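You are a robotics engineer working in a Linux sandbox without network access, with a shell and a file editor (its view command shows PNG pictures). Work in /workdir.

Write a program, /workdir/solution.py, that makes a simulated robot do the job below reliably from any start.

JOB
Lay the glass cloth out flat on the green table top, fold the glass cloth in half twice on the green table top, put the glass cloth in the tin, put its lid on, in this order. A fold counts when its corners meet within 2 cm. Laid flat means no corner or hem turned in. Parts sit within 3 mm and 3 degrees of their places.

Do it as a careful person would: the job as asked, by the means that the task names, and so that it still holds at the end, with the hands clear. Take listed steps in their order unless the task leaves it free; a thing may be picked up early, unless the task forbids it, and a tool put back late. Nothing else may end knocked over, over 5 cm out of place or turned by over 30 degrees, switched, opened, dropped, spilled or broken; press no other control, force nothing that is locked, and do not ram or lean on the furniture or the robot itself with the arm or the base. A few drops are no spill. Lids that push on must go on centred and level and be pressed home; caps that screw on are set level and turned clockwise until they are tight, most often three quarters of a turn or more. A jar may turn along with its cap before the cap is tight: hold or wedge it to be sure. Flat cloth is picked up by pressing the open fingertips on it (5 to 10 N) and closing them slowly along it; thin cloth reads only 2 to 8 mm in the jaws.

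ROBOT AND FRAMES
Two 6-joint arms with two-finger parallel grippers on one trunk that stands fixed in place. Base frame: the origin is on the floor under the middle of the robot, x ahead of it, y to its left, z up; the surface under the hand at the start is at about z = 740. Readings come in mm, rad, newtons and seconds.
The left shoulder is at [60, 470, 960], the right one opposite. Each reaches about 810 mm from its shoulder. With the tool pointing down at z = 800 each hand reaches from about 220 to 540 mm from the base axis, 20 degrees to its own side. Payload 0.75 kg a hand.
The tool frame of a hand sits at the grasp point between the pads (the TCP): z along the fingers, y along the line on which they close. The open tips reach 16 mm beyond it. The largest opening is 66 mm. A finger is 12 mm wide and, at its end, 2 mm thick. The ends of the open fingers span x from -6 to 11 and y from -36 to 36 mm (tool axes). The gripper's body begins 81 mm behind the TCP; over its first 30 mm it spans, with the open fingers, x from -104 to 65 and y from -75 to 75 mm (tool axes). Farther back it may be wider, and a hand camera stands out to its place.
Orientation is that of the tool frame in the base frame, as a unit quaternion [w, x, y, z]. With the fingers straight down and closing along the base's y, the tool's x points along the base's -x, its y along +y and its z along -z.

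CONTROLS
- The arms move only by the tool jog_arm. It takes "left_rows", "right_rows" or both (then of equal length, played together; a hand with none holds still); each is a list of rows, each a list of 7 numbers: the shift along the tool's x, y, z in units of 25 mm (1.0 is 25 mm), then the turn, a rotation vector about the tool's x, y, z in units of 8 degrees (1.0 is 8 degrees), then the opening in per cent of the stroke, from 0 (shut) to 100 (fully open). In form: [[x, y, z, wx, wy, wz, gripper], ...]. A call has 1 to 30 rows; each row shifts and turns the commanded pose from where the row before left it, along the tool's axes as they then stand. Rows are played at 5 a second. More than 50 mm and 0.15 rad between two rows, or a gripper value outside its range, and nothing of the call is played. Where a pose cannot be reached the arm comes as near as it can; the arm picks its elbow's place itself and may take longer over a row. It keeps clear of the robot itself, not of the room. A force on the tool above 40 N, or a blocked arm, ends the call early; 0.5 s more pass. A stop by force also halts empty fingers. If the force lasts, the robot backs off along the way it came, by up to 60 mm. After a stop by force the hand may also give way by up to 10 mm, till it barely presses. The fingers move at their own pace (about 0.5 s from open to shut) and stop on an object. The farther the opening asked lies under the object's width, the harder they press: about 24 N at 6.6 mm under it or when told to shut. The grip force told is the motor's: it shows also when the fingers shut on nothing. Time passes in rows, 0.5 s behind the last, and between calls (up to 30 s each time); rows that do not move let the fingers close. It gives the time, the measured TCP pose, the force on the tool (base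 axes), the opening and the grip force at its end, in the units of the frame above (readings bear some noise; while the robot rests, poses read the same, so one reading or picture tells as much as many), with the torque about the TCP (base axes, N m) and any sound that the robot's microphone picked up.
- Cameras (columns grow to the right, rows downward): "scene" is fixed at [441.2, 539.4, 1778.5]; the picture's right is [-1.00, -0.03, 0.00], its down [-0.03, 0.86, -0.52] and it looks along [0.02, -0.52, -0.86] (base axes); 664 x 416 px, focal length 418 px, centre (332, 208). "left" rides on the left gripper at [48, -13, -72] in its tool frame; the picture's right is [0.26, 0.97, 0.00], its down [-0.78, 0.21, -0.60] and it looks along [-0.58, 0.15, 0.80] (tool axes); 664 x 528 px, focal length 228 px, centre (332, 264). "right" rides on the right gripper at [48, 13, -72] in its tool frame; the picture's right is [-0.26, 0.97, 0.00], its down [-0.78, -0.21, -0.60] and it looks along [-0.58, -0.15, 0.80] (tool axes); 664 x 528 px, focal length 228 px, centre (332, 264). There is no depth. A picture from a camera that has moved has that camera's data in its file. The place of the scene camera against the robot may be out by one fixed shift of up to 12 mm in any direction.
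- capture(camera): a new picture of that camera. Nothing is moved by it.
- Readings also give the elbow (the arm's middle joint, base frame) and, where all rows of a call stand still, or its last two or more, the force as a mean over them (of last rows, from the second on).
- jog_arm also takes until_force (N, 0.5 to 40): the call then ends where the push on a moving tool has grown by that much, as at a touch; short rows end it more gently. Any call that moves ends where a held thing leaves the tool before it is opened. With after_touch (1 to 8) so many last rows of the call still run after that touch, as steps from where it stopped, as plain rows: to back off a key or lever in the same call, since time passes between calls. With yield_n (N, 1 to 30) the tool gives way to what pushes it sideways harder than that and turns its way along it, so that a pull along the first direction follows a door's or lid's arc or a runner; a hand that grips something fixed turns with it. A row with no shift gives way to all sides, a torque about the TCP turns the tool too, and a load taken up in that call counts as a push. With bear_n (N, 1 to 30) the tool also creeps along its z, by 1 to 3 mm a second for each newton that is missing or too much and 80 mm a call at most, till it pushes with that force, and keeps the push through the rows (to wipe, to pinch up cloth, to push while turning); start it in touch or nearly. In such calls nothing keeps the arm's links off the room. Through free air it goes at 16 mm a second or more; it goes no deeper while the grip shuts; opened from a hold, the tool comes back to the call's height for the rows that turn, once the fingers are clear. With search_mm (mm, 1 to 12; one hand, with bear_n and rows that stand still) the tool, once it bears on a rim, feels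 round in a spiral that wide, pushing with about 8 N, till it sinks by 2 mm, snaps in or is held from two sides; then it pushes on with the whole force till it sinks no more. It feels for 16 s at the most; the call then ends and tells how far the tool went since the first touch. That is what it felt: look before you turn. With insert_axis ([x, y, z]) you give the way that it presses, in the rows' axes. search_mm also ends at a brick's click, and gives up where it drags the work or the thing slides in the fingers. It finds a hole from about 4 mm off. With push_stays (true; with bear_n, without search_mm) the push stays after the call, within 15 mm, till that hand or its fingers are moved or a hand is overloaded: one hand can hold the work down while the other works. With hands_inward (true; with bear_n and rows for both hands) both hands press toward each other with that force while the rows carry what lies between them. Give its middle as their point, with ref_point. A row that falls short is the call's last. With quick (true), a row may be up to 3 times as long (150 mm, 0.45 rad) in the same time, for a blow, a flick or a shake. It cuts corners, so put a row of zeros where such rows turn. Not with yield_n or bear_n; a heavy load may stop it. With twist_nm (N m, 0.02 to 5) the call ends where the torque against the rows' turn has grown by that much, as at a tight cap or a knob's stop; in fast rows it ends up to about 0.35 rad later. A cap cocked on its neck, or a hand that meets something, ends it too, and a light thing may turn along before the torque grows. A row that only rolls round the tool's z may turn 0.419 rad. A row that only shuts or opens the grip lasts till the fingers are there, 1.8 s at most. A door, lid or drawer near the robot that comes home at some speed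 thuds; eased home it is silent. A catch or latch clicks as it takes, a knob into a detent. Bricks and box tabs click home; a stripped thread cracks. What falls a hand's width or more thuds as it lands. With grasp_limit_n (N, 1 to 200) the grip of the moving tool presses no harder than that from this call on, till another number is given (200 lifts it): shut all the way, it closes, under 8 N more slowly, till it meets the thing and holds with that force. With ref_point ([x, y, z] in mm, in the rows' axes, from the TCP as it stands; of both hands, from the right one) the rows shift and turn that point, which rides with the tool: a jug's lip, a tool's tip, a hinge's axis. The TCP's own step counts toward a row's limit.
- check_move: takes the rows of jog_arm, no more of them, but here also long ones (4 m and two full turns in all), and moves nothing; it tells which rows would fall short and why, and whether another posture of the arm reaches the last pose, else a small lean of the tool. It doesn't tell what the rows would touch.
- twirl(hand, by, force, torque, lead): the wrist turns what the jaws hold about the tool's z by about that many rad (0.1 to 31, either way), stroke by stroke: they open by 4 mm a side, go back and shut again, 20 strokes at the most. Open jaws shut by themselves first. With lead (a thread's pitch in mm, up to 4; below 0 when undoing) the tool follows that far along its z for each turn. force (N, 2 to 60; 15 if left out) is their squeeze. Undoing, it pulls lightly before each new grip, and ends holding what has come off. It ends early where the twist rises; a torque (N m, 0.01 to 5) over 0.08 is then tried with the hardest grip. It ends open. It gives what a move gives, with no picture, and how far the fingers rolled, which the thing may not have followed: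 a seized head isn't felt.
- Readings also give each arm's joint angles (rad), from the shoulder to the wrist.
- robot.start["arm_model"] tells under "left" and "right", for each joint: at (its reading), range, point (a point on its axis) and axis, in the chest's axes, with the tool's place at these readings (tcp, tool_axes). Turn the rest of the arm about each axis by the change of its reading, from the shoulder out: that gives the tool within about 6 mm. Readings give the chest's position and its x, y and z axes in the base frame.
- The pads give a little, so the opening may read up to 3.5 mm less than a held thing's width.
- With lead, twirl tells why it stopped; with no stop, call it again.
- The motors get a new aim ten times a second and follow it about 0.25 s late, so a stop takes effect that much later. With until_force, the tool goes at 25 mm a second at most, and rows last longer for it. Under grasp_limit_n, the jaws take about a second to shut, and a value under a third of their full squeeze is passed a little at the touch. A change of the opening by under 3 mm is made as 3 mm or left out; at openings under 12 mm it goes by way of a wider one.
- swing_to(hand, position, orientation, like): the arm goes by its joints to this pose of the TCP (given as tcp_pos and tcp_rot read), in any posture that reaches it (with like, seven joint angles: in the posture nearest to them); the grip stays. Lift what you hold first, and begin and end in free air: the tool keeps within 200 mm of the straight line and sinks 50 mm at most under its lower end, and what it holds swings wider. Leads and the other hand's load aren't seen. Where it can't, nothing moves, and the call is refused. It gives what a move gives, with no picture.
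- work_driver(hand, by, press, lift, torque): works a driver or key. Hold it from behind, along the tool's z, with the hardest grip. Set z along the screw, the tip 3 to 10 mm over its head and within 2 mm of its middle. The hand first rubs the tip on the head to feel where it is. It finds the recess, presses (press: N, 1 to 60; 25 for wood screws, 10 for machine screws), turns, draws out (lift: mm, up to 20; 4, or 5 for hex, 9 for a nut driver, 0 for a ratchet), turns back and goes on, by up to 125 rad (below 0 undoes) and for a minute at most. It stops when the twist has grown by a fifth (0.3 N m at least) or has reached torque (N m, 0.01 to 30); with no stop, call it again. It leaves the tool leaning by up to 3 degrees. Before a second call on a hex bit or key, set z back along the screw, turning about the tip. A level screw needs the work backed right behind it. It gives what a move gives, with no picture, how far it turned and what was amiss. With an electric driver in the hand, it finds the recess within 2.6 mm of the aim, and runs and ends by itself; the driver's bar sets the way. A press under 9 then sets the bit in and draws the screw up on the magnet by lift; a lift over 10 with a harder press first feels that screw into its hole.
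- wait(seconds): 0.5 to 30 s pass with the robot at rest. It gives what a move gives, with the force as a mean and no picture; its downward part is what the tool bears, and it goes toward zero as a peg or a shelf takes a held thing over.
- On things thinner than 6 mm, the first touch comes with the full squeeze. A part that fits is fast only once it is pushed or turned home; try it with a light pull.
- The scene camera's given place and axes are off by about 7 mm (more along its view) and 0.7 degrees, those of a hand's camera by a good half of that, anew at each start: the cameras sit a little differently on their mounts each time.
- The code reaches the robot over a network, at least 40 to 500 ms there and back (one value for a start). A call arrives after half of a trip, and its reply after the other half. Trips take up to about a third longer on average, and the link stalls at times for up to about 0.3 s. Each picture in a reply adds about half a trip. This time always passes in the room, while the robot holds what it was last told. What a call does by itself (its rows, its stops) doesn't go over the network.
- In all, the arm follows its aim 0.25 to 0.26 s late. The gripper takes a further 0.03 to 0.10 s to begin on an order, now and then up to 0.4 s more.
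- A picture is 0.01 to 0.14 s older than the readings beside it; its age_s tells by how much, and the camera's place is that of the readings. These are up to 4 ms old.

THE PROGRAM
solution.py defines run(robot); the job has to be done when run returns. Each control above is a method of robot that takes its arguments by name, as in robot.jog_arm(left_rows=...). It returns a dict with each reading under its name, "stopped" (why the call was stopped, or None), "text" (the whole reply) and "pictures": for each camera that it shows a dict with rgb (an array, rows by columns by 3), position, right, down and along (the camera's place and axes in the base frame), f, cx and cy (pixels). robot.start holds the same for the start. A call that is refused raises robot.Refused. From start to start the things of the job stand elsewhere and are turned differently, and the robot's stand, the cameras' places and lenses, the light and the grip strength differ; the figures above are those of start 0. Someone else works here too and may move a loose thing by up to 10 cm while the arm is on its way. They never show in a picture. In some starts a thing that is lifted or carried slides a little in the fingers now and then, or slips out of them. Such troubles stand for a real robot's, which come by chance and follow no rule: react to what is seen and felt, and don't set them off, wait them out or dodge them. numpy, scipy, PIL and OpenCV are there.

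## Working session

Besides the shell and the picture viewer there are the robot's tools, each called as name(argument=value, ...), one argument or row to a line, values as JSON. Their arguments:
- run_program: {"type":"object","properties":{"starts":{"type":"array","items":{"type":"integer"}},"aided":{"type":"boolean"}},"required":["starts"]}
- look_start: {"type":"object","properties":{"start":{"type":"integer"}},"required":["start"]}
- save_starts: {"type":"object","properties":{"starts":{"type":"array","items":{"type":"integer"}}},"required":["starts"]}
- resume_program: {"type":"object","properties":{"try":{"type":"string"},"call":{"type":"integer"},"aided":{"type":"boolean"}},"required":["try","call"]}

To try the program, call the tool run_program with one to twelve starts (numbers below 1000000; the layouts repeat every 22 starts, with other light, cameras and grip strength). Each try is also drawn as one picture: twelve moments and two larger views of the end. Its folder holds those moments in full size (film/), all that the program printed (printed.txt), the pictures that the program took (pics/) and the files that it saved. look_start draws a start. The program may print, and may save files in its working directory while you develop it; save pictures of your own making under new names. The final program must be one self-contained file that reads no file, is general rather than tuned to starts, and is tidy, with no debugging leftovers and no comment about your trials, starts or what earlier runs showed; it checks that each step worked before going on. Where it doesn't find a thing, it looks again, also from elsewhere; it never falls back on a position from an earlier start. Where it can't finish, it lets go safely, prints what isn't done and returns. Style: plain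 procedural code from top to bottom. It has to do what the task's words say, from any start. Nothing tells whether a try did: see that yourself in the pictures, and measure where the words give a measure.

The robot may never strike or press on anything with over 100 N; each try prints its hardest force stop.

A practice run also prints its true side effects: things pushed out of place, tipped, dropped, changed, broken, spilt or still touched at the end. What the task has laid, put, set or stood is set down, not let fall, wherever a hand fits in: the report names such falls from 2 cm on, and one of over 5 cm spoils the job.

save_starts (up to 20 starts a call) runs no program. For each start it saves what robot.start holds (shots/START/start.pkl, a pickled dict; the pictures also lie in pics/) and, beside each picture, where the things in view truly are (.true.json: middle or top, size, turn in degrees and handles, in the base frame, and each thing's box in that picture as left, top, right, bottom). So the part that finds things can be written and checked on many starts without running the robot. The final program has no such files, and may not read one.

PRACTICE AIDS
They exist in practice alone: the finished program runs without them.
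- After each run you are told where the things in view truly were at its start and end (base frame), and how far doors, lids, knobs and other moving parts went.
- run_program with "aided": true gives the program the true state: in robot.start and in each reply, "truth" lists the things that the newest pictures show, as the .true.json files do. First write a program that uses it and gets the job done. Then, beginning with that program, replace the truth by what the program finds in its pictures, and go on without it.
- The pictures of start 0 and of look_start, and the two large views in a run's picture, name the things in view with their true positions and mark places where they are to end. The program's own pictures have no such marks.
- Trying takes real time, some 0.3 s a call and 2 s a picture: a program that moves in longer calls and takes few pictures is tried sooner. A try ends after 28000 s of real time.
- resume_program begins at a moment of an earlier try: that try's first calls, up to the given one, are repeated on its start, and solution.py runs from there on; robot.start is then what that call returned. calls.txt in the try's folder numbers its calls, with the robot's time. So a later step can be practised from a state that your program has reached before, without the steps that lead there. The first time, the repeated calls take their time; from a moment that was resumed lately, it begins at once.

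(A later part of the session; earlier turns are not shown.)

```bash
cd /workdir; sed -n 1,420p solution.py
```

```text
"""Lay the glass cloth flat, fold it twice, put it in the tin and put the lid on.

Lengths are in mm and angles in degrees; places are in the base frame. The pose
of a hand is the point between its fingertips together with the tool's axes.
"""
from itertools import product

import cv2
import numpy as np
from scipy.ndimage import gaussian_filter1d, map_coordinates
from scipy.optimize import least_squares
from scipy.spatial.transform import Rotation

HANDS = ("left", "right")
SIDE = {"left": 1.0, "right": -1.0}
OTHER = {"left": "right", "right": "left"}
UP = np.array([0.0, 0.0, 1.0])

# The arms and their grippers.
UPPER_ARM, FOREARM, WRIST_TO_TCP = 305.9, 300.0, 200.0
STROKE = 66.0
TIP = np.array([4.0, 0.0, 16.0])
GRIPPER_HULL = np.array([[x, s * y, z] for s in (1, -1) for x, y, z in (
    (56, 27, -64), (68, 27, -80), (44, 51, -80), (20, 75, -81), (-20, 75, -81), (-62, 50, -81),
    (-104, 25, -81), (-132, 25, -105), (37, 40, -55), (18, 54, -40), (-18, 54, -40))], float)
FINGER_HULL = np.array([[4, y, z] for y in (-16, 16) for z in (16, -24)], float)
GRIPPER_BALLS = np.array([
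    (0, 0, -5, 20), (0, 22, -50, 20), (0, -22, -50, 20), (58, 0, -76, 32), (-50, 0, -118, 20),
    (-102, 0, -116, 33), (0, 0, -130, 38), (0, 0, -165, 40), (0, 0, -200, 45),
    *((0, y, -95, 22) for y in (-60, -30, 0, 30, 60))], float)
BALL_RADII = np.r_[GRIPPER_BALLS[:, 3], np.full(5, 48.0)]
STAND_FRONT, STAND_TOP = 184.0, 865.0

# The things of the job.
TABLE = 740.0
CLOTH, STRIPE, STRIPE_PITCH, PLY = 346.0, 8.0, 43.7, 1.1
TIN_HALF, TIN_FLOOR, TIN_RIM = 112.7, 744.0, 790.0
LID_HALF, LID_PLATE, KNOB_TOP, KNOB_WIDTH = 114.0, 751.0, 774.0, 24.0

state = {}


class Unfinished(Exception):
    """A step of the job cannot be done."""


# ---------------------------------------------------------------- geometry

def unit(v):
    return np.asarray(v, float) / (np.linalg.norm(v, axis=-1, keepdims=True) + 1e-9)


def dot(a, b):
    return (a * b).sum(axis=-1)


def distance(a, b):
    return np.linalg.norm(np.subtract(a, b), axis=-1)


def at(xy, z):
    return np.array([xy[0], xy[1], z], float)


def direction(angle):
    return np.array([np.cos(np.radians(angle)), np.sin(np.radians(angle))])


def bearing(v):
    return np.degrees(np.arctan2(v[1], v[0]))


def wrapped(angle, period=360.0):
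    return (angle + period / 2) % period - period / 2


def about_z(angle):
    return Rotation.from_euler("z", angle, degrees=True).as_matrix()


def tool_axes(heading, tilt=0.0, roll=0.0):
    """Fingers down, leaning by tilt toward heading and closing across it; roll leans them sideways."""
    angles = np.stack(np.broadcast_arrays(heading, roll, np.negative(tilt)), axis=-1)
    return Rotation.from_euler("ZXY", angles, degrees=True).as_matrix() @ np.diag([-1.0, 1.0, -1.0])


def heading_of(axes):
    return bearing(axes[:, 1]) - 90


def angle_between(axes, other):
    return np.degrees(np.arccos(np.clip(((axes * other).sum(axis=(-1, -2)) - 1) / 2, -1, 1)))


# ---------------------------------------------------------------- arm model

def azimuth(hand, place):
    return bearing(np.asarray(place)[:2] - state["shoulder"][hand][:2])


def joint_lines(hand, tcp, axes):
    """Axis and a point on it for each of the six joints, from the shoulder out."""
    shoulder, fingers = state["shoulder"][hand], axes[..., 2]
    wrist = tcp - WRIST_TO_TCP * fingers
    arm = wrist - shoulder
    out, span = unit(arm * [1, 1, 0]), np.linalg.norm(arm, axis=-1)
    cosine = (span ** 2 + UPPER_ARM ** 2 - FOREARM ** 2) / (2 * span * UPPER_ARM)
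    rise = (np.arctan2(arm[..., 2], dot(arm, out)) + np.arccos(np.minimum(cosine, 1.0)))[..., None]
    elbow = shoulder + UPPER_ARM * (np.cos(rise) * out + np.sin(rise) * UP)
    forearm, across = unit(wrist - elbow), np.cross(UP, out)
    return [(UP, shoulder), (across, shoulder), (across, elbow), (forearm, wrist),
            (unit(np.cross(forearm, fingers)), wrist), (fingers, wrist)]


def wrist_roll(hand, tip, axes):
    bend = joint_lines(hand, tip - axes @ TIP, axes)[4][0]
    return np.degrees(np.arctan2(dot(bend, axes[..., 0]), dot(bend, axes[..., 1])))


def within_reach(hand, tip, axes, margin=0.0):
    lines = joint_lines(hand, tip - axes @ TIP, axes)
    (_, shoulder), (across, _), (_, elbow), (forearm, wrist), (bend, _), (fingers, _) = lines
    return ((distance(wrist, shoulder) < 586 - margin) & (elbow[..., 2] > shoulder[2] + 60)
            & (dot(forearm, fingers) > -0.5) & (dot(forearm, fingers) < 0.975)
            & (dot(bend, across) > 0.25) & (np.abs(wrist_roll(hand, tip, axes)) < 150))


def misalignment(lines, offsets):
    """Rigid motion of the tool that results from offsets of the joint readings."""
    turn, shift = np.eye(3), np.zeros(3)
    for (axis, point), offset in list(zip(lines, offsets))[::-1]:
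        step = cv2.Rodrigues(np.radians(offset) * axis)[0]
        turn, shift = step @ turn, step @ (shift - point) + point
    return turn, shift


def read_pose(hand):
    w, x, y, z = state["readings"][hand + "_tcp_rot"]
    return (np.array(state["readings"][hand + "_tcp_pos"], float),
            Rotation.from_quat([x, y, z, w]).as_matrix())


def corrected(hand, tcp, axes):
    turn, shift = misalignment(joint_lines(hand, tcp, axes), state["offsets"][hand])
    return turn @ (tcp + axes @ TIP) + shift, turn @ axes


def pose_of(hand):
    """Where the fingertips truly are."""
    return corrected(hand, *read_pose(hand))


def aim_of(hand):
    """Where the fingertips were last sent."""
    return corrected(hand, *state["aim"][hand])


def as_read(hand, tip, axes):
    """The readings at which the fingertips truly have this pose."""
    tcp, read = tip - axes @ TIP, axes
    for _ in range(4):
        turn, shift = misalignment(joint_lines(hand, tcp, read), state["offsets"][hand])
        tcp, read = turn.T @ (tip - axes @ TIP - shift), turn.T @ axes
    return tcp, read


def turn_between(hand, start, end):
    """The turn from one pose to another (in tool axes) that does not pass the wrist's stop."""
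    turn = Rotation.from_matrix(start[1].T @ end[1]).as_rotvec()
    (base, roll), (last_base, last_roll) = (
        (azimuth(hand, tip), wrapped(heading_of(axes) - azimuth(hand, tip)))
        for tip, axes in (start[:2], end[:2]))
    swing = wrapped(last_base - base) + last_roll - roll
    if abs(swing) > 100 and swing * (start[1] @ turn)[2] < 0:
        turn -= 2 * np.pi * unit(turn)
    return turn


def on_gripper(tip, axes, points):
    """Where points given in the tool's frame are."""
    return tip + (points - TIP) @ np.swapaxes(axes, -1, -2)


def clear_of_things(tip, axes):
    """Whether the gripper stays off the table, the stand and the tin's walls."""
    body, fingers = on_gripper(tip, axes, GRIPPER_HULL), on_gripper(tip, axes, FINGER_HULL)
    blocked = (body[..., 2] < TABLE + 20) | (body[..., 0] < STAND_FRONT) & (body[..., 2] < STAND_TOP)
    blocked = blocked.any(axis=-1)
    for points, inside in ((body, 0), (fingers, TIN_HALF - 12)) if "tin" in state else ():
        off_centre = square_distance(points[..., :2], state["tin"])
        blocked |= ((off_centre > inside) & (off_centre < TIN_HALF + 12)
                    & (points[..., 2] < TIN_RIM + 10)).any(axis=-1)
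    return ~blocked


def square_distance(points, place):
    """Half the side of the square about place (x, y, yaw) on which each point lies."""
    return np.abs((points - place[:2]) @ about_z(place[2])[:2, :2]).max(axis=-1)


def least_tilt(hand, tip, heading, low=0, high=45, margin=0.0):
    """The most upright tilt with which the hand gets there, or None."""
    for tilt in range(low, high + 1, 3):
        axes = tool_axes(heading, tilt)
        if within_reach(hand, tip, axes, margin):
            return tilt if clear_of_things(tip, axes) else None
    return None


def arm_balls(hand, tip, axes):
    """The centres of balls with BALL_RADII that cover the gripper and the forearm."""
    (_, elbow), (_, wrist) = joint_lines(hand, tip - axes @ TIP, axes)[2:4]
    return np.concatenate([on_gripper(tip, axes, GRIPPER_BALLS[:, :3]),
                           np.linspace(wrist, elbow, 6, axis=-2)[..., 1:, :]], axis=-2)


def gap_between(one, other):
    """The free space between two arms given as balls; one may be a stack of them."""
    return (distance(one[..., None, :], other) - BALL_RADII[:, None] - BALL_RADII).min(axis=(-1, -2))


def postures(hand, tip, candidates, costs, margin=0.0):
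    """Those of the candidate axes with which a hand can be at tip and their costs, cheapest first."""
    usable = within_reach(hand, tip, candidates, margin) & clear_of_things(tip, candidates)
    order = np.flatnonzero(usable & np.isfinite(costs))
    order = order[np.argsort(costs[order])][:500]
    return candidates[order], costs[order]


def keep_apart(tips, ways):
    """The cheapest postures in which the hands don't touch, as (axes by hand, cost), or None.

    A hand that has no ways given is taken to be parked.
    """
    if not all(len(costs) for _, costs in ways.values()):
        return None
    tips = {hand: tips.get(hand, parking(hand)[0]) for hand in HANDS}
    (left, left_costs), (right, right_costs) = (ways.get(hand, (parking(hand)[1][None], [0.0])) for hand in HANDS)
    left_balls = arm_balls("left", tips["left"], left)
    best, least = None, np.inf
    for axes, cost, balls in zip(right, right_costs, arm_balls("right", tips["right"], right)):
        count = np.searchsorted(left_costs, least - cost)
        if count == 0:
            break
        gaps = gap_between(left_balls[:count], balls)
        totals = np.where(gaps > 20, 1.5 * np.maximum(40 - gaps, 0) + left_costs[:count] + cost, np.inf)
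        if totals.min() < least:
            best, least = {"left": left[np.argmin(totals)], "right": axes}, totals.min()
    return best and ({hand: best[hand] for hand in ways}, least)


# ---------------------------------------------------------------- moving

def grip_width(hand):
    return state["readings"][hand + "_grip_width"]


def follow(paths, speed=240.0, rest=0, **options):
    """Take hands through their waypoints (tip, axes, opening); None keeps a value.

    The hands' paths have equally many waypoints and are played together.
    Returns False if the motion was stopped early.
    """
    rows = {hand: [] for hand in paths}
    for waypoints in zip(*paths.values()):
        legs, count = {}, 1
        for hand, (tip, axes, opening) in zip(paths, waypoints):
            last_tip, last_axes = aim_of(hand)
            start = state["aim"][hand]
            goal = start if tip is None and axes is None else as_read(
                hand, last_tip if tip is None else np.asarray(tip, float), last_axes if axes is None else axes)
            shift = goal[0] - start[0]
            turn = turn_between(hand, start, goal)
            count = max(count, int(np.linalg.norm(shift) / (speed / 5)) + 1,
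                        int(np.degrees(np.linalg.norm(turn)) / 8.4) + 1)
            legs[hand] = (start[1], shift, turn)
            state["aim"][hand] = goal
            if opening is not None:
                state["opening"][hand] = min(100.0, 100.0 * opening / STROKE)
        for hand, (axes, shift, turn) in legs.items():
            for _ in range(count):
                row = [*(axes.T @ shift / count / 25), *(np.degrees(turn) / count / 8)]
                rows[hand].append([round(float(v), 5) for v in row + [state["opening"][hand]]])
                axes = axes @ cv2.Rodrigues(turn / count)[0]
    for hand in rows:
        rows[hand] += [[0.0] * 6 + [float(state["opening"][hand])]] * rest
    arrived = True
    for first in range(0, len(next(iter(rows.values()))), 30):
        batch = {hand + "_rows": rows[hand][first:first + 30] for hand in rows}
        reply = state["readings"] = state["robot"].jog_arm(**batch, **options)
        arrived = not reply["stopped"] and "out of reach" not in reply["text"]
        if not arrived:
            break
    if not arrived or any(distance(read_pose(hand)[0], state["aim"][hand][0]) > 45 for hand in paths):
        lose_aim(paths)
        arrived = False
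    return arrived


def lose_aim(hands):
    """After a motion that ended early, all that is known of the hands' aims is where they are."""
    for hand in hands:
        state["aim"][hand] = read_pose(hand)
        state["adrift"].add(hand)


def regain_aim(hand):
    """Send a hand in free air to its aim outright, so that later steps start from a known pose."""
    tcp, axes = state["aim"][hand]
    try:
        state["readings"] = state["robot"].swing_to(
            hand=hand, position=tcp.tolist(), like=[*state["readings"][hand + "_joint angles"][:-1], 0.0],
            orientation=np.roll(Rotation.from_matrix(axes).as_quat(), 1).tolist())
        state["adrift"].discard(hand)
    except state["robot"].Refused as refusal:
        lose_aim([hand])


def move(goals, speed=240.0, rest=0, **options):
    return follow({hand: [goal] for hand, goal in goals.items()}, speed, rest, **options)


def set_grip(hands, opening):
    """Open or shut the fingers; if a stop halts them on the way, they are told again."""
    return any(move({hand: (None, None, opening) for hand in hands}, rest=1) for _ in range(3))


def come_down(hand, tip, axes, tolerance):
    """Lower a hand onto a pose in free air, which friction and weight hold it off.

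    Each descent comes the same way and allows for what the last one missed by.
    """
    aim, aside = tip + 5 * UP, at(8 * direction(azimuth(hand, tip) + 90), 0)
    for _ in range(5):
        follow({hand: [(aim + aside + 30 * UP, axes, None), (aim + 14 * UP, None, None), (aim, None, None)]},
               speed=80, rest=2)
        miss = tip - pose_of(hand)[0]
        if np.linalg.norm(miss * [1, 1, 0.5]) < tolerance:
            return
        aim = aim + np.clip(miss, -12, 12)


def parking(hand):
    """A pose back over the stand, out of the scene camera's view of the table."""
    return np.array([150.0, SIDE[hand] * 200, 930.0]), tool_axes(-SIDE[hand] * 70), STROKE


def drawn_in(hand, tip, axes):
    """The tip, or if the arm can't stretch so far, a point that much nearer the shoulder."""
    inward = at(unit(state["shoulder"][hand][:2] - tip[:2]), 0)
    return next((tip + step * inward for step in range(0, 90, 10)
                 if within_reach(hand, tip + step * inward, axes)), tip)


def route(hand, start, goal, height):
    """Waypoints from one pose to another by way of that height."""
    far = distance(goal[0][:2], start[0][:2]) > 60
    rise, over = (drawn_in(hand, at(tip, max(tip[2], height)), axes) if far else tip
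                  for tip, axes in (start[:2], goal[:2]))
    return [(rise, start[1], None), (over, *goal[1:]), goal]


def crowding(stages, height):
    """How badly the arms get in each other's way if they go to these goals in turn."""
    poses, total = {hand: aim_of(hand) for hand in HANDS}, 0.0
    for goals in stages:
        paths = {hand: route(hand, poses[hand], goals[hand], height) for hand in goals}
        for leg in range(3):
            ends = dict(poses, **{hand: paths[hand][leg][:2] for hand in goals})
            for share in np.linspace(0.125, 1, 8):
                balls = []
                for hand in HANDS:
                    (tip, axes), end = poses[hand], ends[hand][0]
                    turn = cv2.Rodrigues(share * turn_between(hand, poses[hand], ends[hand]))[0]
                    balls.append(arm_balls(hand, tip + share * (end - tip), axes @ turn))
                total += max(14 - gap_between(*balls), 0)
            poses = ends
    return total


def travel(goals, height=880.0):
    """Go to poses (tip, axes, opening), one hand after the other if they would meet."""
    choices = [[goals]]
    for hand in goals:
        other = OTHER[hand]
        in_turn = [{hand: goals[hand]}] + ([{other: goals[other]}] if other in goals else [])
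        choices += [in_turn, [{other: parking(other)}] + in_turn]
    if crowding(choices[0], height) > 0:
        choices.sort(key=lambda stages: crowding(stages, height) + 3 * len(stages))
    for stage in choices[0]:
        if not any(follow({hand: route(hand, aim_of(hand), goal, height + extra)
                           for hand, goal in stage.items()}) for extra in (0, 30)):
            for hand in stage:
                if aim_of(hand)[0][2] > TABLE + 130 and state["opening"][hand] > 0:
                    state["aim"][hand] = as_read(hand, *parking(hand)[:2])
                    regain_aim(hand)
            return False
        for hand in state["adrift"] & set(stage):
            regain_aim(hand)
    return True


def park(hands):
    return travel({hand: parking(hand) for hand in hands}, height=920.0)

# ---------------------------------------------------------------- pictures

def colour_classes(shot):
    """Sort the pixels into green table, blue tinware and white or red cloth.

    The tin's pale lining is told from cloth by a narrower margin, which holds only in the tin.
    """
    smooth = cv2.GaussianBlur(shot["rgb"].astype(np.float32), (0, 0), 0.7)
    log = np.log(smooth + 6)
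    green = log[..., 1] - (log[..., 0] + log[..., 2]) / 2
    blue = log[..., 2] - log[..., 0]
    table = (green > 0.14) & (smooth[..., 1] > 70)
    if shot["camera"] not in state["table colour"] or table.mean() > 0.2:
        state["table colour"][shot["camera"]] = [
            np.median(channel[table]) for channel in (green, blue, smooth[..., 1])]
```

```bash
cd /workdir; sed -n 420,960p solution.py
```

```text
            np.median(channel[table]) for channel in (green, blue, smooth[..., 1])]
    green0, blue0, light = state["table colour"][shot["camera"]]
    shot["smooth"], shot["light"] = smooth, light
    shot["green"] = (green > green0 - 0.11) & (smooth[..., 1] > 0.2 * light)
    shot["blue"] = ~shot["green"] & (blue > blue0 + 0.14) & (smooth[..., 2] > 0.12 * light)
    brighter_than_robot = smooth.max(axis=2) > (0.55 if shot["camera"] in HANDS else 0.8) * light
    shot["white"] = ~shot["green"] & (blue < blue0 + 0.06) & brighter_than_robot
    shot["lining"] = (blue > blue0 - 0.025) & (smooth[..., 2] > 0.4 * light)
    red = log[..., 0] - log[..., 1]
    shot["red"] = np.clip(red - np.median(red[shot["white"]]) if shot["white"].any() else red, 0, 0.5)


def prepare(camera, picture):
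    shot = {"camera": camera, "rgb": picture["rgb"], "f": picture["f"],
            "centre": np.array([picture["cx"], picture["cy"]], float),
            "position": np.array(picture["position"], float),
            "axes": np.array([picture[k] for k in ("right", "down", "along")], float).T}
    colour_classes(shot)
    if camera in HANDS:
        shot["tcp"], shot["tool"] = read_pose(camera)
        shot["lines"] = joint_lines(camera, shot["tcp"], shot["tool"])
        if grip_width(camera) > 60:
            measure_mount(shot)
    return shot


def snap(camera):
    reply = state["robot"].capture(camera=camera)
    return prepare(camera, reply["pictures"][camera])


def camera_pose(shot):
    """The calibrated place and axes of the camera that took the picture."""
    camera = shot["camera"]
    offsets = state["offsets"][camera]
    if camera == "scene":
        turn = cv2.Rodrigues(np.radians(offsets[3:]))[0]
        return shot["position"] + offsets[:3], turn @ shot["axes"]
    turn, shift = misalignment(shot["lines"], offsets)
    position = shot["position"] + shot["tool"] @ state["mount"][camera]
    return turn @ position + shift, turn @ shot["axes"]


def project(shot, points, camera=None):
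    position, axes = camera or camera_pose(shot)
    seen = (points - position) @ axes
    return seen[..., :2] / np.maximum(seen[..., 2:], 1.0) * shot["f"] + shot["centre"]


def on_plane(shot, pixels, z):
    """Where the rays through these pixels meet the level plane at height z."""
    position, axes = camera_pose(shot)
    flat = (np.atleast_2d(pixels) - shot["centre"]) / shot["f"]
    rays = np.c_[flat, np.ones(len(flat))] @ axes.T
    return position[:2] + rays[:, :2] * (z - position[2]) / np.minimum(rays[:, 2:], -0.05)


def measure_mount(shot):
    """Learn how the camera sits on its hand from the open fingertips in the picture."""
    hand = shot["camera"]
    half = grip_width(hand) / 2 + 0.5
    tips = shot["tcp"] + np.array([[8.6, half, 16.7], [8.6, -half, 16.7]]) @ shot["tool"].T

    def seen_with(mount):
        return project(shot, tips, (shot["position"] + shot["tool"] @ mount, shot["axes"]))

    nominal, found = seen_with(np.zeros(3)), []
    for pixel, opposite in zip(nominal, nominal[::-1]):
        left, top = (pixel - 32).astype(int)
        window = shot["smooth"][top:top + 65, left:left + 65].max(axis=2)
        dark, bright = np.percentile(window, [6, 65])
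        if dark > 0.6 * bright:
            return
        rows, cols = np.nonzero(largest_blob(window < (dark + bright) / 2))
        end = np.argmax(0.6 * np.sign(opposite[0] - pixel[0]) * cols - rows)
        if min(cols[end], rows[end], 64 - cols[end]) < 3:
            return
        found.append([left + cols[end] + 0.5, top + rows[end] + 0.5])
    fit = least_squares(lambda mount: (seen_with(mount) - found).ravel(), np.zeros(3))
    if np.abs(fit.fun).max() < 2 and np.linalg.norm(fit.x) < 14:
        state["mounts seen"][hand].append(fit.x)
        state["mount"][hand] = np.median(state["mounts seen"][hand], axis=0)


def largest_blob(mask):
    count, labels, stats, _ = cv2.connectedComponentsWithStats(mask.astype(np.uint8))
    return labels == 1 + np.argmax(stats[1:, 4]) if count > 1 else mask


def outlines(mask):
    found, _ = cv2.findContours(mask.astype(np.uint8), cv2.RETR_EXTERNAL, cv2.CHAIN_APPROX_NONE)
    return sorted((c[:, 0] for c in found), key=cv2.contourArea, reverse=True)


def viewpoint(hand, target, standoff, heading=None, low=0):
    """A pose from which the hand's camera sees the target clear of the fingers."""
    headings = [azimuth(hand, target)] if heading is None else [heading, azimuth(hand, target)]
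    for heading in headings:
        for tilt in range(low, 66, 3):
            axes = tool_axes(heading, tilt)
            lens = target - standoff * axes @ unit([-0.085, 0.0, 1.0])
            tip = lens + axes @ (TIP - [48.0, 0.0, -72.0])
            if within_reach(hand, tip, axes):
                return tip, axes, STROKE
    raise Unfinished("a place is too far off to look at")


# ---------------------------------------------------------------- tin and lid

def solid(kind, place, lift=0.0):
    """Corners of the tin or of the lid's plate, standing at place (x, y, yaw)."""
    if kind == "tin":
        quarter, levels = [(TIN_HALF - 4.5, TIN_HALF), (TIN_HALF, TIN_HALF - 4.5)], (TABLE, TIN_RIM)
    else:
        quarter, levels = [(LID_HALF, LID_HALF)], (LID_PLATE - 2, LID_PLATE + 0.5)
    corners = np.array([[sx * x, sy * y, z + lift] for x, y in quarter
                        for sx in (1, -1) for sy in (1, -1) for z in levels])
    return corners @ about_z(place[2]).T + at(place, 0)


def hull_distance(corners, pixels):
    """Signed distance of each pixel from the convex outline of the corners."""
    hull = corners[cv2.convexHull(corners.astype(np.float32), returnPoints=False)[:, 0]]
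    sides = np.roll(hull, -1, axis=0) - hull
    normals = np.c_[sides[:, 1], -sides[:, 0]] / np.linalg.norm(sides, axis=1)[:, None]
    return (pixels @ normals.T - (normals * hull).sum(axis=1)).max(axis=1)


def blue_edge(shot, outline):
    """The parts of a blue blob's outline that border on the table, to a fraction of a pixel."""
    along = np.roll(outline, -4, axis=0) - np.roll(outline, 4, axis=0)
    normals = np.c_[-along[:, 1], along[:, 0]] / (np.linalg.norm(along, axis=1)[:, None] + 1e-9)
    probes = outline[:, None] + np.arange(-3, 4.1, 0.5)[:, None] * normals[:, None]
    rows, cols = probes[..., 1], probes[..., 0]
    blueness = shot["smooth"][..., 2] - shot["smooth"][..., 1]
    profile = map_coordinates(blueness, [rows, cols], order=1, mode="nearest")
    inner, outer = profile[:, :2].mean(axis=1), profile[:, -2:].mean(axis=1)
    on_table = map_coordinates(shot["green"].astype(np.uint8), [rows[:, -1], cols[:, -1]], order=0)
    share = np.clip((profile - outer[:, None]) / (inner - outer + 1e-6)[:, None], 0, 1)
    edge = outline + (share.sum(axis=1) * 0.5 - 3.25)[:, None] * normals + 0.5
    return edge[(on_table > 0) & (inner - outer > 15)]


def blue_blobs(shot):
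    """The outlines of all blue things in the picture, and their edges against the table."""
    blobs = [c for c in outlines(shot["blue"]) if cv2.contourArea(c) > 150]
    return blobs, np.vstack([np.zeros((0, 2))] + [blue_edge(shot, c) for c in blobs])


def shows_knob(shot, place):
    """Whether there is something dark where the knob of a lid at this place would be."""
    def brightness(radius, heights):
        probes = np.array([at(place[:2] + radius * direction(angle), z)
                           for angle in range(0, 360, 30) for z in heights])
        return map_coordinates(shot["smooth"][..., 2], project(shot, probes).T[::-1] - 0.5, order=1)

    return np.percentile(brightness(6, (756, 764, 772)), 30) < 0.8 * np.median(brightness(45, [751]))


def find(shot, kind, near=None, lift=0.0):
    """Fit the tin or the lid, raised by lift, to the picture. Returns (place, edge pixels) or None."""
    top = lift + (TIN_RIM if kind == "tin" else LID_PLATE)
    blobs, edges = blue_blobs(shot)
    best = None
    for blob in blobs[:4]:
        spread = on_plane(shot, blob, top).astype(np.float32)
        middle, size, yaw = cv2.minAreaRect(spread)
        starts = [np.array([*middle, yaw])] if 120 < max(size) < 400 else []
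        if near is not None and np.median(square_distance(spread, near)) < 170:
            starts.append(np.array(near, float))
        for place in starts:
            for reach in (190, 165):
                edge = edges[square_distance(on_plane(shot, edges, top), place) < reach]
                if len(edge) < 60:
                    break
                edge = edge[::len(edge) // 150 + 1]
                fit = least_squares(lambda p: hull_distance(project(shot, solid(kind, p, lift)), edge),
                                    place, loss="soft_l1", f_scale=0.5)
                place = fit.x
            else:
                scale = np.linalg.norm(camera_pose(shot)[0] - at(place, top)) / shot["f"]
                misfit = np.percentile(np.abs(fit.fun), 70) * scale
                local = (on_plane(shot, edge, top) - place[:2]) @ about_z(place[2])[:2, :2]
                sure = 0.1 < np.mean(np.abs(local[:, 0]) > np.abs(local[:, 1])) < 0.9
                if near is None:
                    as_lid = cv2.minAreaRect(on_plane(shot, blob, LID_PLATE).astype(np.float32))[0]
                    likely = (shows_knob(shot, place) or shows_knob(shot, np.array(as_lid))) == (kind == "lid")
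                else:
                    likely = np.linalg.norm(place[:2] - near[:2]) < 150
                if sure and likely and misfit < 18 and (best is None or misfit < best[0]):
                    best = (misfit, place, edge[np.abs(fit.fun) * scale < 3 * misfit + 3])
    return best and best[1:]


def calibrate():
    """Fit the scene camera's pose and the joints' offsets to all sightings of tin and lid.

    A sighting is a thing at rest with its edges in pictures from several cameras. Returns the misfit for each.
    """
    sightings, cameras = state["sightings"], ("scene",) + HANDS
    spread = np.array([7, 7, 8, 0.45, 0.45, 0.45] + [1.5, 0.6, 0.6, 3.5, 2.5, 4.0] * 2)
    working = {}
    for hand in HANDS:
        tcp = at(state["shoulder"][hand][:2] + 500 * direction(-SIDE[hand] * 40), TABLE + 20)
        working[hand] = tcp, joint_lines(hand, tcp, tool_axes(0))

    def misfits(values):
        state["offsets"].update(zip(cameras, values[:18].reshape(3, 6)))
        terms = [0.3 * values[:18] / spread]
        for hand, (tcp, lines) in working.items():
            turn, shift = misalignment(lines, state["offsets"][hand])
            terms.append(0.3 * (turn @ tcp + shift - tcp) / 4.0)
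        for sighting, place in zip(sightings, values[18:].reshape(-1, 3)):
            sighting["place"] = place
            for shot, edge in sighting["views"]:
                error = hull_distance(project(shot, solid(sighting["kind"], place)), edge)
                terms.append(error / (1 + error ** 2) ** 0.25 * np.sqrt(25 / len(edge)))
        return np.concatenate(terms)

    first = np.concatenate([state["offsets"][c] for c in cameras] + [s["place"] for s in sightings])
    fit = least_squares(misfits, first, max_nfev=25)
    misfits(fit.x)
    return fit.cost / len(sightings)


def find_table(shot):
    """The green top's extent: least and greatest x and y."""
    green = cv2.morphologyEx(shot["green"].astype(np.uint8), cv2.MORPH_OPEN, np.ones((5, 5)))
    rim = on_plane(shot, outlines(green)[0] + 0.5, TABLE)
    return np.percentile(rim, [3, 97], axis=0)


# ---------------------------------------------------------------- seeing the cloth

def table_view(shots, centre, half, cell, z=TABLE + 2):
    """A plan of the table about centre, each cell from the picture that sees it best.

    It holds the cloth's outline in steps of 1 mm, counter-clockwise, for each point
    of it whether bare table is seen beside it, and how red the cloth is in each cell.
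    """
    steps = np.arange(-half, half + cell / 2, cell)
    grid = np.dstack(np.meshgrid(centre[0] + steps, centre[1] + steps, [z]))
    best, share, red = np.zeros((3,) + grid.shape[:2])
    for shot in shots:
        pixels = (project(shot, grid) - 0.5).astype(np.float32)
        tinware = cv2.morphologyEx(shot["blue"].astype(np.uint8), cv2.MORPH_OPEN, np.ones((7, 7)))
        lining = shot["lining"] & (square_distance(np.asarray(centre)[:2], state["tin"]) < TIN_HALF)
        masks = shot["white"] & ~lining, shot["green"] | lining | (tinware > 0)
        known = cv2.morphologyEx((masks[0] | masks[1]).astype(np.uint8), cv2.MORPH_OPEN, np.ones((3, 3)))
        white, green = (cv2.remap((mask * known).astype(np.float32), pixels, None, cv2.INTER_LINEAR)
                        for mask in masks)
        ray = camera_pose(shot)[0] - grid
        merit = (white + green > 0.8) * ray[..., 2] ** 2 / np.linalg.norm(ray, axis=2) ** 3
        share = np.where(merit > best, white / (white + green + 1e-6), share)
        red = np.where(merit > best, cv2.remap(shot["red"], pixels, None, cv2.INTER_LINEAR), red)
        best = np.maximum(best, merit)
    on_top = np.all((grid[..., :2] > state["top"][0] + 8) & (grid[..., :2] < state["top"][1] + 3), axis=2)
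    view = {"origin": grid[0, 0, :2], "cell": cell, "known": (best > 0) & on_top, "outline": None}
    cloth = (view["known"] & (share > 0.5)).astype(np.uint8)
    bare = (view["known"] & (share <= 0.5)).astype(np.uint8)
    view["cloth"], view["red"] = cloth.astype(float), cloth * red
    size = 2 * int(1 + 4 / cell) + 1
    cloth = cv2.morphologyEx(cloth, cv2.MORPH_CLOSE, np.ones((size, size))) & (1 - bare)
    blobs = outlines(cloth)
    if not blobs or cv2.contourArea(blobs[0]) * cell ** 2 < 400:
        return view
    ring = blobs[0][::-1]
    seen = cv2.dilate(bare, np.ones((size + 4, size + 4)))[ring[:, 1], ring[:, 0]]
    ring = gaussian_filter1d(view["origin"] + cell * ring, 0.8, axis=0, mode="wrap")
    arc = np.r_[0, np.cumsum(np.linalg.norm(np.diff(ring, axis=0), axis=1))]
    even = np.arange(0.0, arc[-1])
    view["outline"] = np.c_[np.interp(even, arc, ring[:, 0]), np.interp(even, arc, ring[:, 1])]
    view["seen"] = np.interp(even, arc, seen) > 0.5
    moments = cv2.moments(view["outline"].astype(np.float32))
    view["area"] = moments["m00"]
    view["centre"] = np.array([moments["m10"], moments["m01"]]) / moments["m00"]
    return view


def opening_angles(outline, span):
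    """The inner angle at each point of an outline, between the points span mm either side."""
    ahead = np.roll(outline, -span, axis=0) - outline
    behind = np.roll(outline, span, axis=0) - outline
    angles = (bearing(behind.T) - bearing(ahead.T)) % 360
    return angles, bearing(ahead.T) + angles / 2


def corners_of(view, widest=150):
    """The pointed places of the cloth's outline."""
    outline = view["outline"]
    if outline is None:
        return []
    fine, _ = opening_angles(outline, 14)
    middle, inward = opening_angles(outline, 30)
    coarse, _ = opening_angles(outline, 60)
    pointed = (fine + middle) / 2
    corners = []
    for index in np.argsort(pointed):
        if pointed[index] > widest:
            break
        around = np.arange(index - 22, index + 23) % len(outline)
        if pointed[index] <= pointed[around].min() and view["seen"][around[10:-10]].mean() > 0.8:
            corners.append({"place": outline[index], "inward": inward[index], "index": index,
                            "angles": np.array([fine[index], middle[index], coarse[index]])})
    return corners


def redness(view, starts, inward):
    """How red the cloth is, on average, along a line from each of the starts toward that bearing."""
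    points = starts[:, None] + np.arange(6.0, 56.0)[:, None] * direction(inward)
    cells = ((points - view["origin"]) / view["cell"]).T[::-1]
    red, cloth = (map_coordinates(view[key], cells, order=1).sum(axis=0) for key in ("red", "cloth"))
    return red / np.maximum(cloth, 20)


def first_stripe(view, corner, along, across):
    """How far from a corner the stripes begin that cross one of its edges, and how regular they are (0 to 0.7)."""
    steps = np.arange(8.0, 8 + 2 * STRIPE_PITCH)
    red = redness(view, corner + steps[:, None] * along, bearing(across))
    wave = (red - red.mean()) @ np.exp(2j * np.pi * steps / STRIPE_PITCH)
    return np.angle(wave) / (2 * np.pi) * STRIPE_PITCH, abs(wave) / (np.abs(red - red.mean()).sum() + 1e-6)


def depth_inside(view, place, inward):
    """How far a place lies inside the edge of the cloth that has this inward direction, or None."""
    if view["outline"] is None:
        return None
    run = np.array([inward[1], -inward[0]])
    heading = unit(np.roll(view["outline"], -3, axis=0) - np.roll(view["outline"], 3, axis=0))
    offsets = place - view["outline"]
    edge = view["seen"] & (heading @ run > 0.85) & (np.abs(offsets @ run) < 35)
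    return np.median(offsets[edge] @ inward) if edge.sum() > 8 else None


def rectangle(view, angle):
    """The corners of a rectangle of cloth whose far side lies toward about that bearing.

    They are the near left, near right, far right and far left one, each where two sides
    would meet. A corner tells how far the cloth falls short of it and how bent the side after it is.
    """
    outline = view["outline"]
    angle += wrapped(cv2.minAreaRect(outline.astype(np.float32))[2] - angle, 90)
    ends = [np.argmax(outline @ direction(angle + turn)) for turn in (135, 225, 315, 45)]
    lines, bends = [], []
    for first, last in zip(ends, np.roll(ends, -1)):
        side = np.roll(outline, -first, axis=0)[:(last - first) % len(outline)]
        if len(side) < 60:
            return None
        side = side[len(side) // 7:-(len(side) // 7)]
        normal = np.linalg.svd(side - side.mean(axis=0), full_matrices=False)[2][1]
        lines.append(np.r_[normal, side.mean(axis=0) @ normal])
        bends.append(np.abs(side @ normal - lines[-1][2]).max())
    meeting = np.stack([np.roll(lines, 1, axis=0), lines], axis=1)
    if np.abs(np.linalg.det(meeting[..., :2])).min() < 0.7:
        return None
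    places = np.linalg.solve(meeting[..., :2], meeting[..., 2:])[..., 0]
    ahead = np.roll(places, -1, axis=0) - places
    inward = unit(ahead) - np.roll(unit(ahead), 1, axis=0)
    return [{"place": place, "inward": bearing(way), "side": np.linalg.norm(side), "bend": bend,
             "missing": -cv2.pointPolygonTest(outline.astype(np.float32), place.tolist(), True)}
            for place, way, side, bend in zip(places, inward, ahead, bends)]

# ---------------------------------------------------------------- the lid

def locate(kind):
    """The rough place of the tin or lid: from the scene camera, else from the hands."""
    found = find(snap("scene"), kind)
    if not found:
        park(HANDS)
        found = find(snap("scene"), kind)
    for hand in HANDS:
        for y in (350, 150, -50):
            if not found:
                park([OTHER[hand]])
                travel({hand: viewpoint(hand, np.array([450.0, SIDE[hand] * y, TABLE]), 480)})
                found = find(snap(hand), kind)
    if not found:
        raise Unfinished("the %s is nowhere to be seen" % kind)
    return found[0]


def sight(kind, place, cameras):
    """Measure a thing with several cameras at once and calibrate them against it.

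    Returns its place, or None if the first camera does not see it or the views don't agree.
    """
    views = []
    for camera in cameras:
        shot = snap(camera)
        found = find(shot, kind, place)
        if found:
            views.append((shot, found[1]))
            place = found[0] if camera == cameras[0] else place
        elif camera == cameras[0]:
            return None
    offsets = dict(state["offsets"])
    state["sightings"].append({"kind": kind, "place": place, "views": views})
    if calibrate() > 5:
        state["offsets"], state["sightings"] = offsets, state["sightings"][:-1]
        return None
    return state["sightings"][-1]["place"]


def measure_lid(hand, place):
    """Look at the lid from above with one hand and from the side with the other."""
    for _ in range(3):
        target = at(place, LID_PLATE)
        travel({hand: viewpoint(hand, target, 400),
                OTHER[hand]: viewpoint(OTHER[hand], target, 560, low=39)})
        seen = sight("lid", place, (hand, OTHER[hand], "scene"))
        if seen is not None:
            return seen
        place = locate("lid")
    raise Unfinished("the lid cannot be measured")


def measure_tin(place):
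    for _ in range(3):
        travel({"right": viewpoint("right", at(place, TIN_RIM), 380)})
        seen = sight("tin", place, ("right",))
        if seen is not None and np.linalg.norm(seen[:2] - place[:2]) < 45:
            state["tin"] = seen
            return
        place = locate("tin") if seen is None else seen
    raise Unfinished("the tin cannot be measured")


def holds_knob(hand):
    return abs(grip_width(hand) - KNOB_WIDTH) < 4.5


def knob_axes(hand, place):
    """The tool axes with which a hand takes the knob of a lid at that place."""
    heading = azimuth(hand, place)
    tilt = least_tilt(hand, at(place, KNOB_TOP), heading, margin=12)
    if tilt is None:
        raise Unfinished("the lid is out of reach")
    return tool_axes(heading, tilt)


def find_knob(shot, near, lift):
    """Where the knob stands, a hole in the blue of a lid raised by lift, or None."""
    knob = np.array([at(KNOB_WIDTH / 2 * direction(angle), z + lift)
                     for angle in range(0, 360, 15) for z in (LID_PLATE, KNOB_TOP)])
    blobs, nesting = cv2.findContours(shot["blue"].astype(np.uint8), cv2.RETR_CCOMP, cv2.CHAIN_APPROX_NONE)
    for blob, (*_, parent) in zip(blobs, nesting[0] if blobs else ()):
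        rim = blob[:, 0] + 0.5
        spread = on_plane(shot, rim, (LID_PLATE + KNOB_TOP) / 2 + lift + 2)
        middle, size, _ = cv2.minAreaRect(spread.astype(np.float32))
        if parent >= 0 and 20 < min(size) < 33 and max(size) < 55 and distance(middle, near[:2]) < 90:
            return least_squares(lambda place: hull_distance(project(shot, knob + at(place, 0)), rim),
                                 middle, loss="soft_l1").x
    return None


def take_knob(hand, place, lift=0.0, goal=None):
    """Grip the lid, which lies lift over the table, by its knob, in the posture for a goal. Returns where it lies."""
    for _ in range(6):
        axes, top = knob_axes(hand, place if goal is None else goal), KNOB_TOP + lift
        travel({hand: (at(place, top + 75), axes, STROKE)})
        shot = snap(hand)
        found, knob = find(shot, "lid", place, lift), find_knob(shot, place, lift)
        if not found and knob is None:
            place = locate("lid")
            continue
        seen = found[0] if found else place
        if knob is not None and distance(knob, seen[:2]) > 8:
            seen = np.r_[knob, seen[2]]
        place, moved = seen, distance(seen[:2], place[:2])
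        if moved > 25:
            continue
        tip = at(place, top - 7) + 8 * axes[:, 2]
        come_down(hand, tip, axes, tolerance=2.5)
        knob = find_knob(snap(hand), place, lift)
        set_grip([hand], 0)
        if holds_knob(hand):
            knob, closing = place[:2] if knob is None else knob, unit(axes[:2, 1])
            return np.r_[knob + (pose_of(hand)[0][:2] - knob) @ closing * closing, place[2]]
        set_grip([hand], STROKE)
        move({hand: (tip + 90 * UP, axes, STROKE)})
    raise Unfinished("the lid's knob cannot be gripped")


def lid_carried_to(hand, place, goals):
    """The hand's pose that puts the gripped lid on the first goal (x, y, yaw) within reach."""
    tip, axes = pose_of(hand)
    axes = aim_of(hand)[1]
    for goal in goals:
        turns = wrapped(goal[2] - place[2], 90) + np.array([0, -90, 90])
        wanted = azimuth(hand, goal) - bearing(-axes[:, 0])
        for turn in sorted(turns, key=lambda t: abs(wrapped(t - wanted))):
            end = at(goal, 0) + about_z(turn) @ (tip - at(place, 0)), about_z(turn) @ axes
            if within_reach(hand, *end) and within_reach(hand, end[0] + 30 * UP, end[1]):
                return end
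    raise Unfinished("there is no place for the lid within reach")


def shift_lid(hand, place, goals):
    """Move the lid over the table to one of the goals, low enough not to fall."""
    for _ in range(4):
        place = take_knob(hand, place)
        tip, axes = lid_carried_to(hand, place, goals)
        follow({hand: [(aim_of(hand)[0] + 28 * UP, None, None), (tip + 24 * UP, axes, None)]}, speed=150)
        carried = holds_knob(hand)
        if carried:
            move({hand: (tip - 7 * UP, axes, None)}, speed=60)
        set_grip([hand], STROKE)
        move({hand: (tip + 95 * UP, axes, STROKE)})
        found = find(snap(hand), "lid", at(tip, goals[0][2]))
        place = found[0] if found else locate("lid")
        if np.linalg.norm(place[:2] - tip[:2]) < 25 and abs(wrapped(place[2] - goals[0][2], 90)) < 12:
            return place
    raise Unfinished("the lid cannot be moved")


def beside_tin():
    """The y at which the free part of the table begins."""
    return solid("tin", state["tin"])[:, 1].max()


def make_room():
    """Find the things, choose where the cloth is to lie and put the lid aside."""
    park(HANDS)
    lid, tin = locate("lid"), locate("tin")
    lid = measure_lid("left", lid)
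    measure_tin(tin)
    state["top"] = find_table(snap("scene"))
    side = state["top"][1, 1] - LID_HALF - 6
    nearest = beside_tin() + CLOTH / 2 + 40
    state["middle"] = max(nearest, min(0.0, side - LID_HALF - CLOTH / 2 - 42))
    y = min(side, state["middle"] + CLOTH / 2 + LID_HALF + 130)
    if solid("lid", lid)[:, 1].min() < max(state["middle"], 50) + CLOTH / 2 + 60:
        lid = shift_lid("left", lid, [np.array([x, y, 0.0]) for x in (590, 570, 550, 530, 490)])
    state["lid"] = lid

# ---------------------------------------------------------------- handling the cloth

NEAR_HEM = 258.0
CARRYING_ANGLES = np.mgrid[-120:121:10, -40:81:5, -40:41:10].reshape(3, -1)
CARRYING_AXES = tool_axes(*CARRYING_ANGLES)
# By what is pinched: its layers, the opening, how far inside the edges the outer fingertip and the
```

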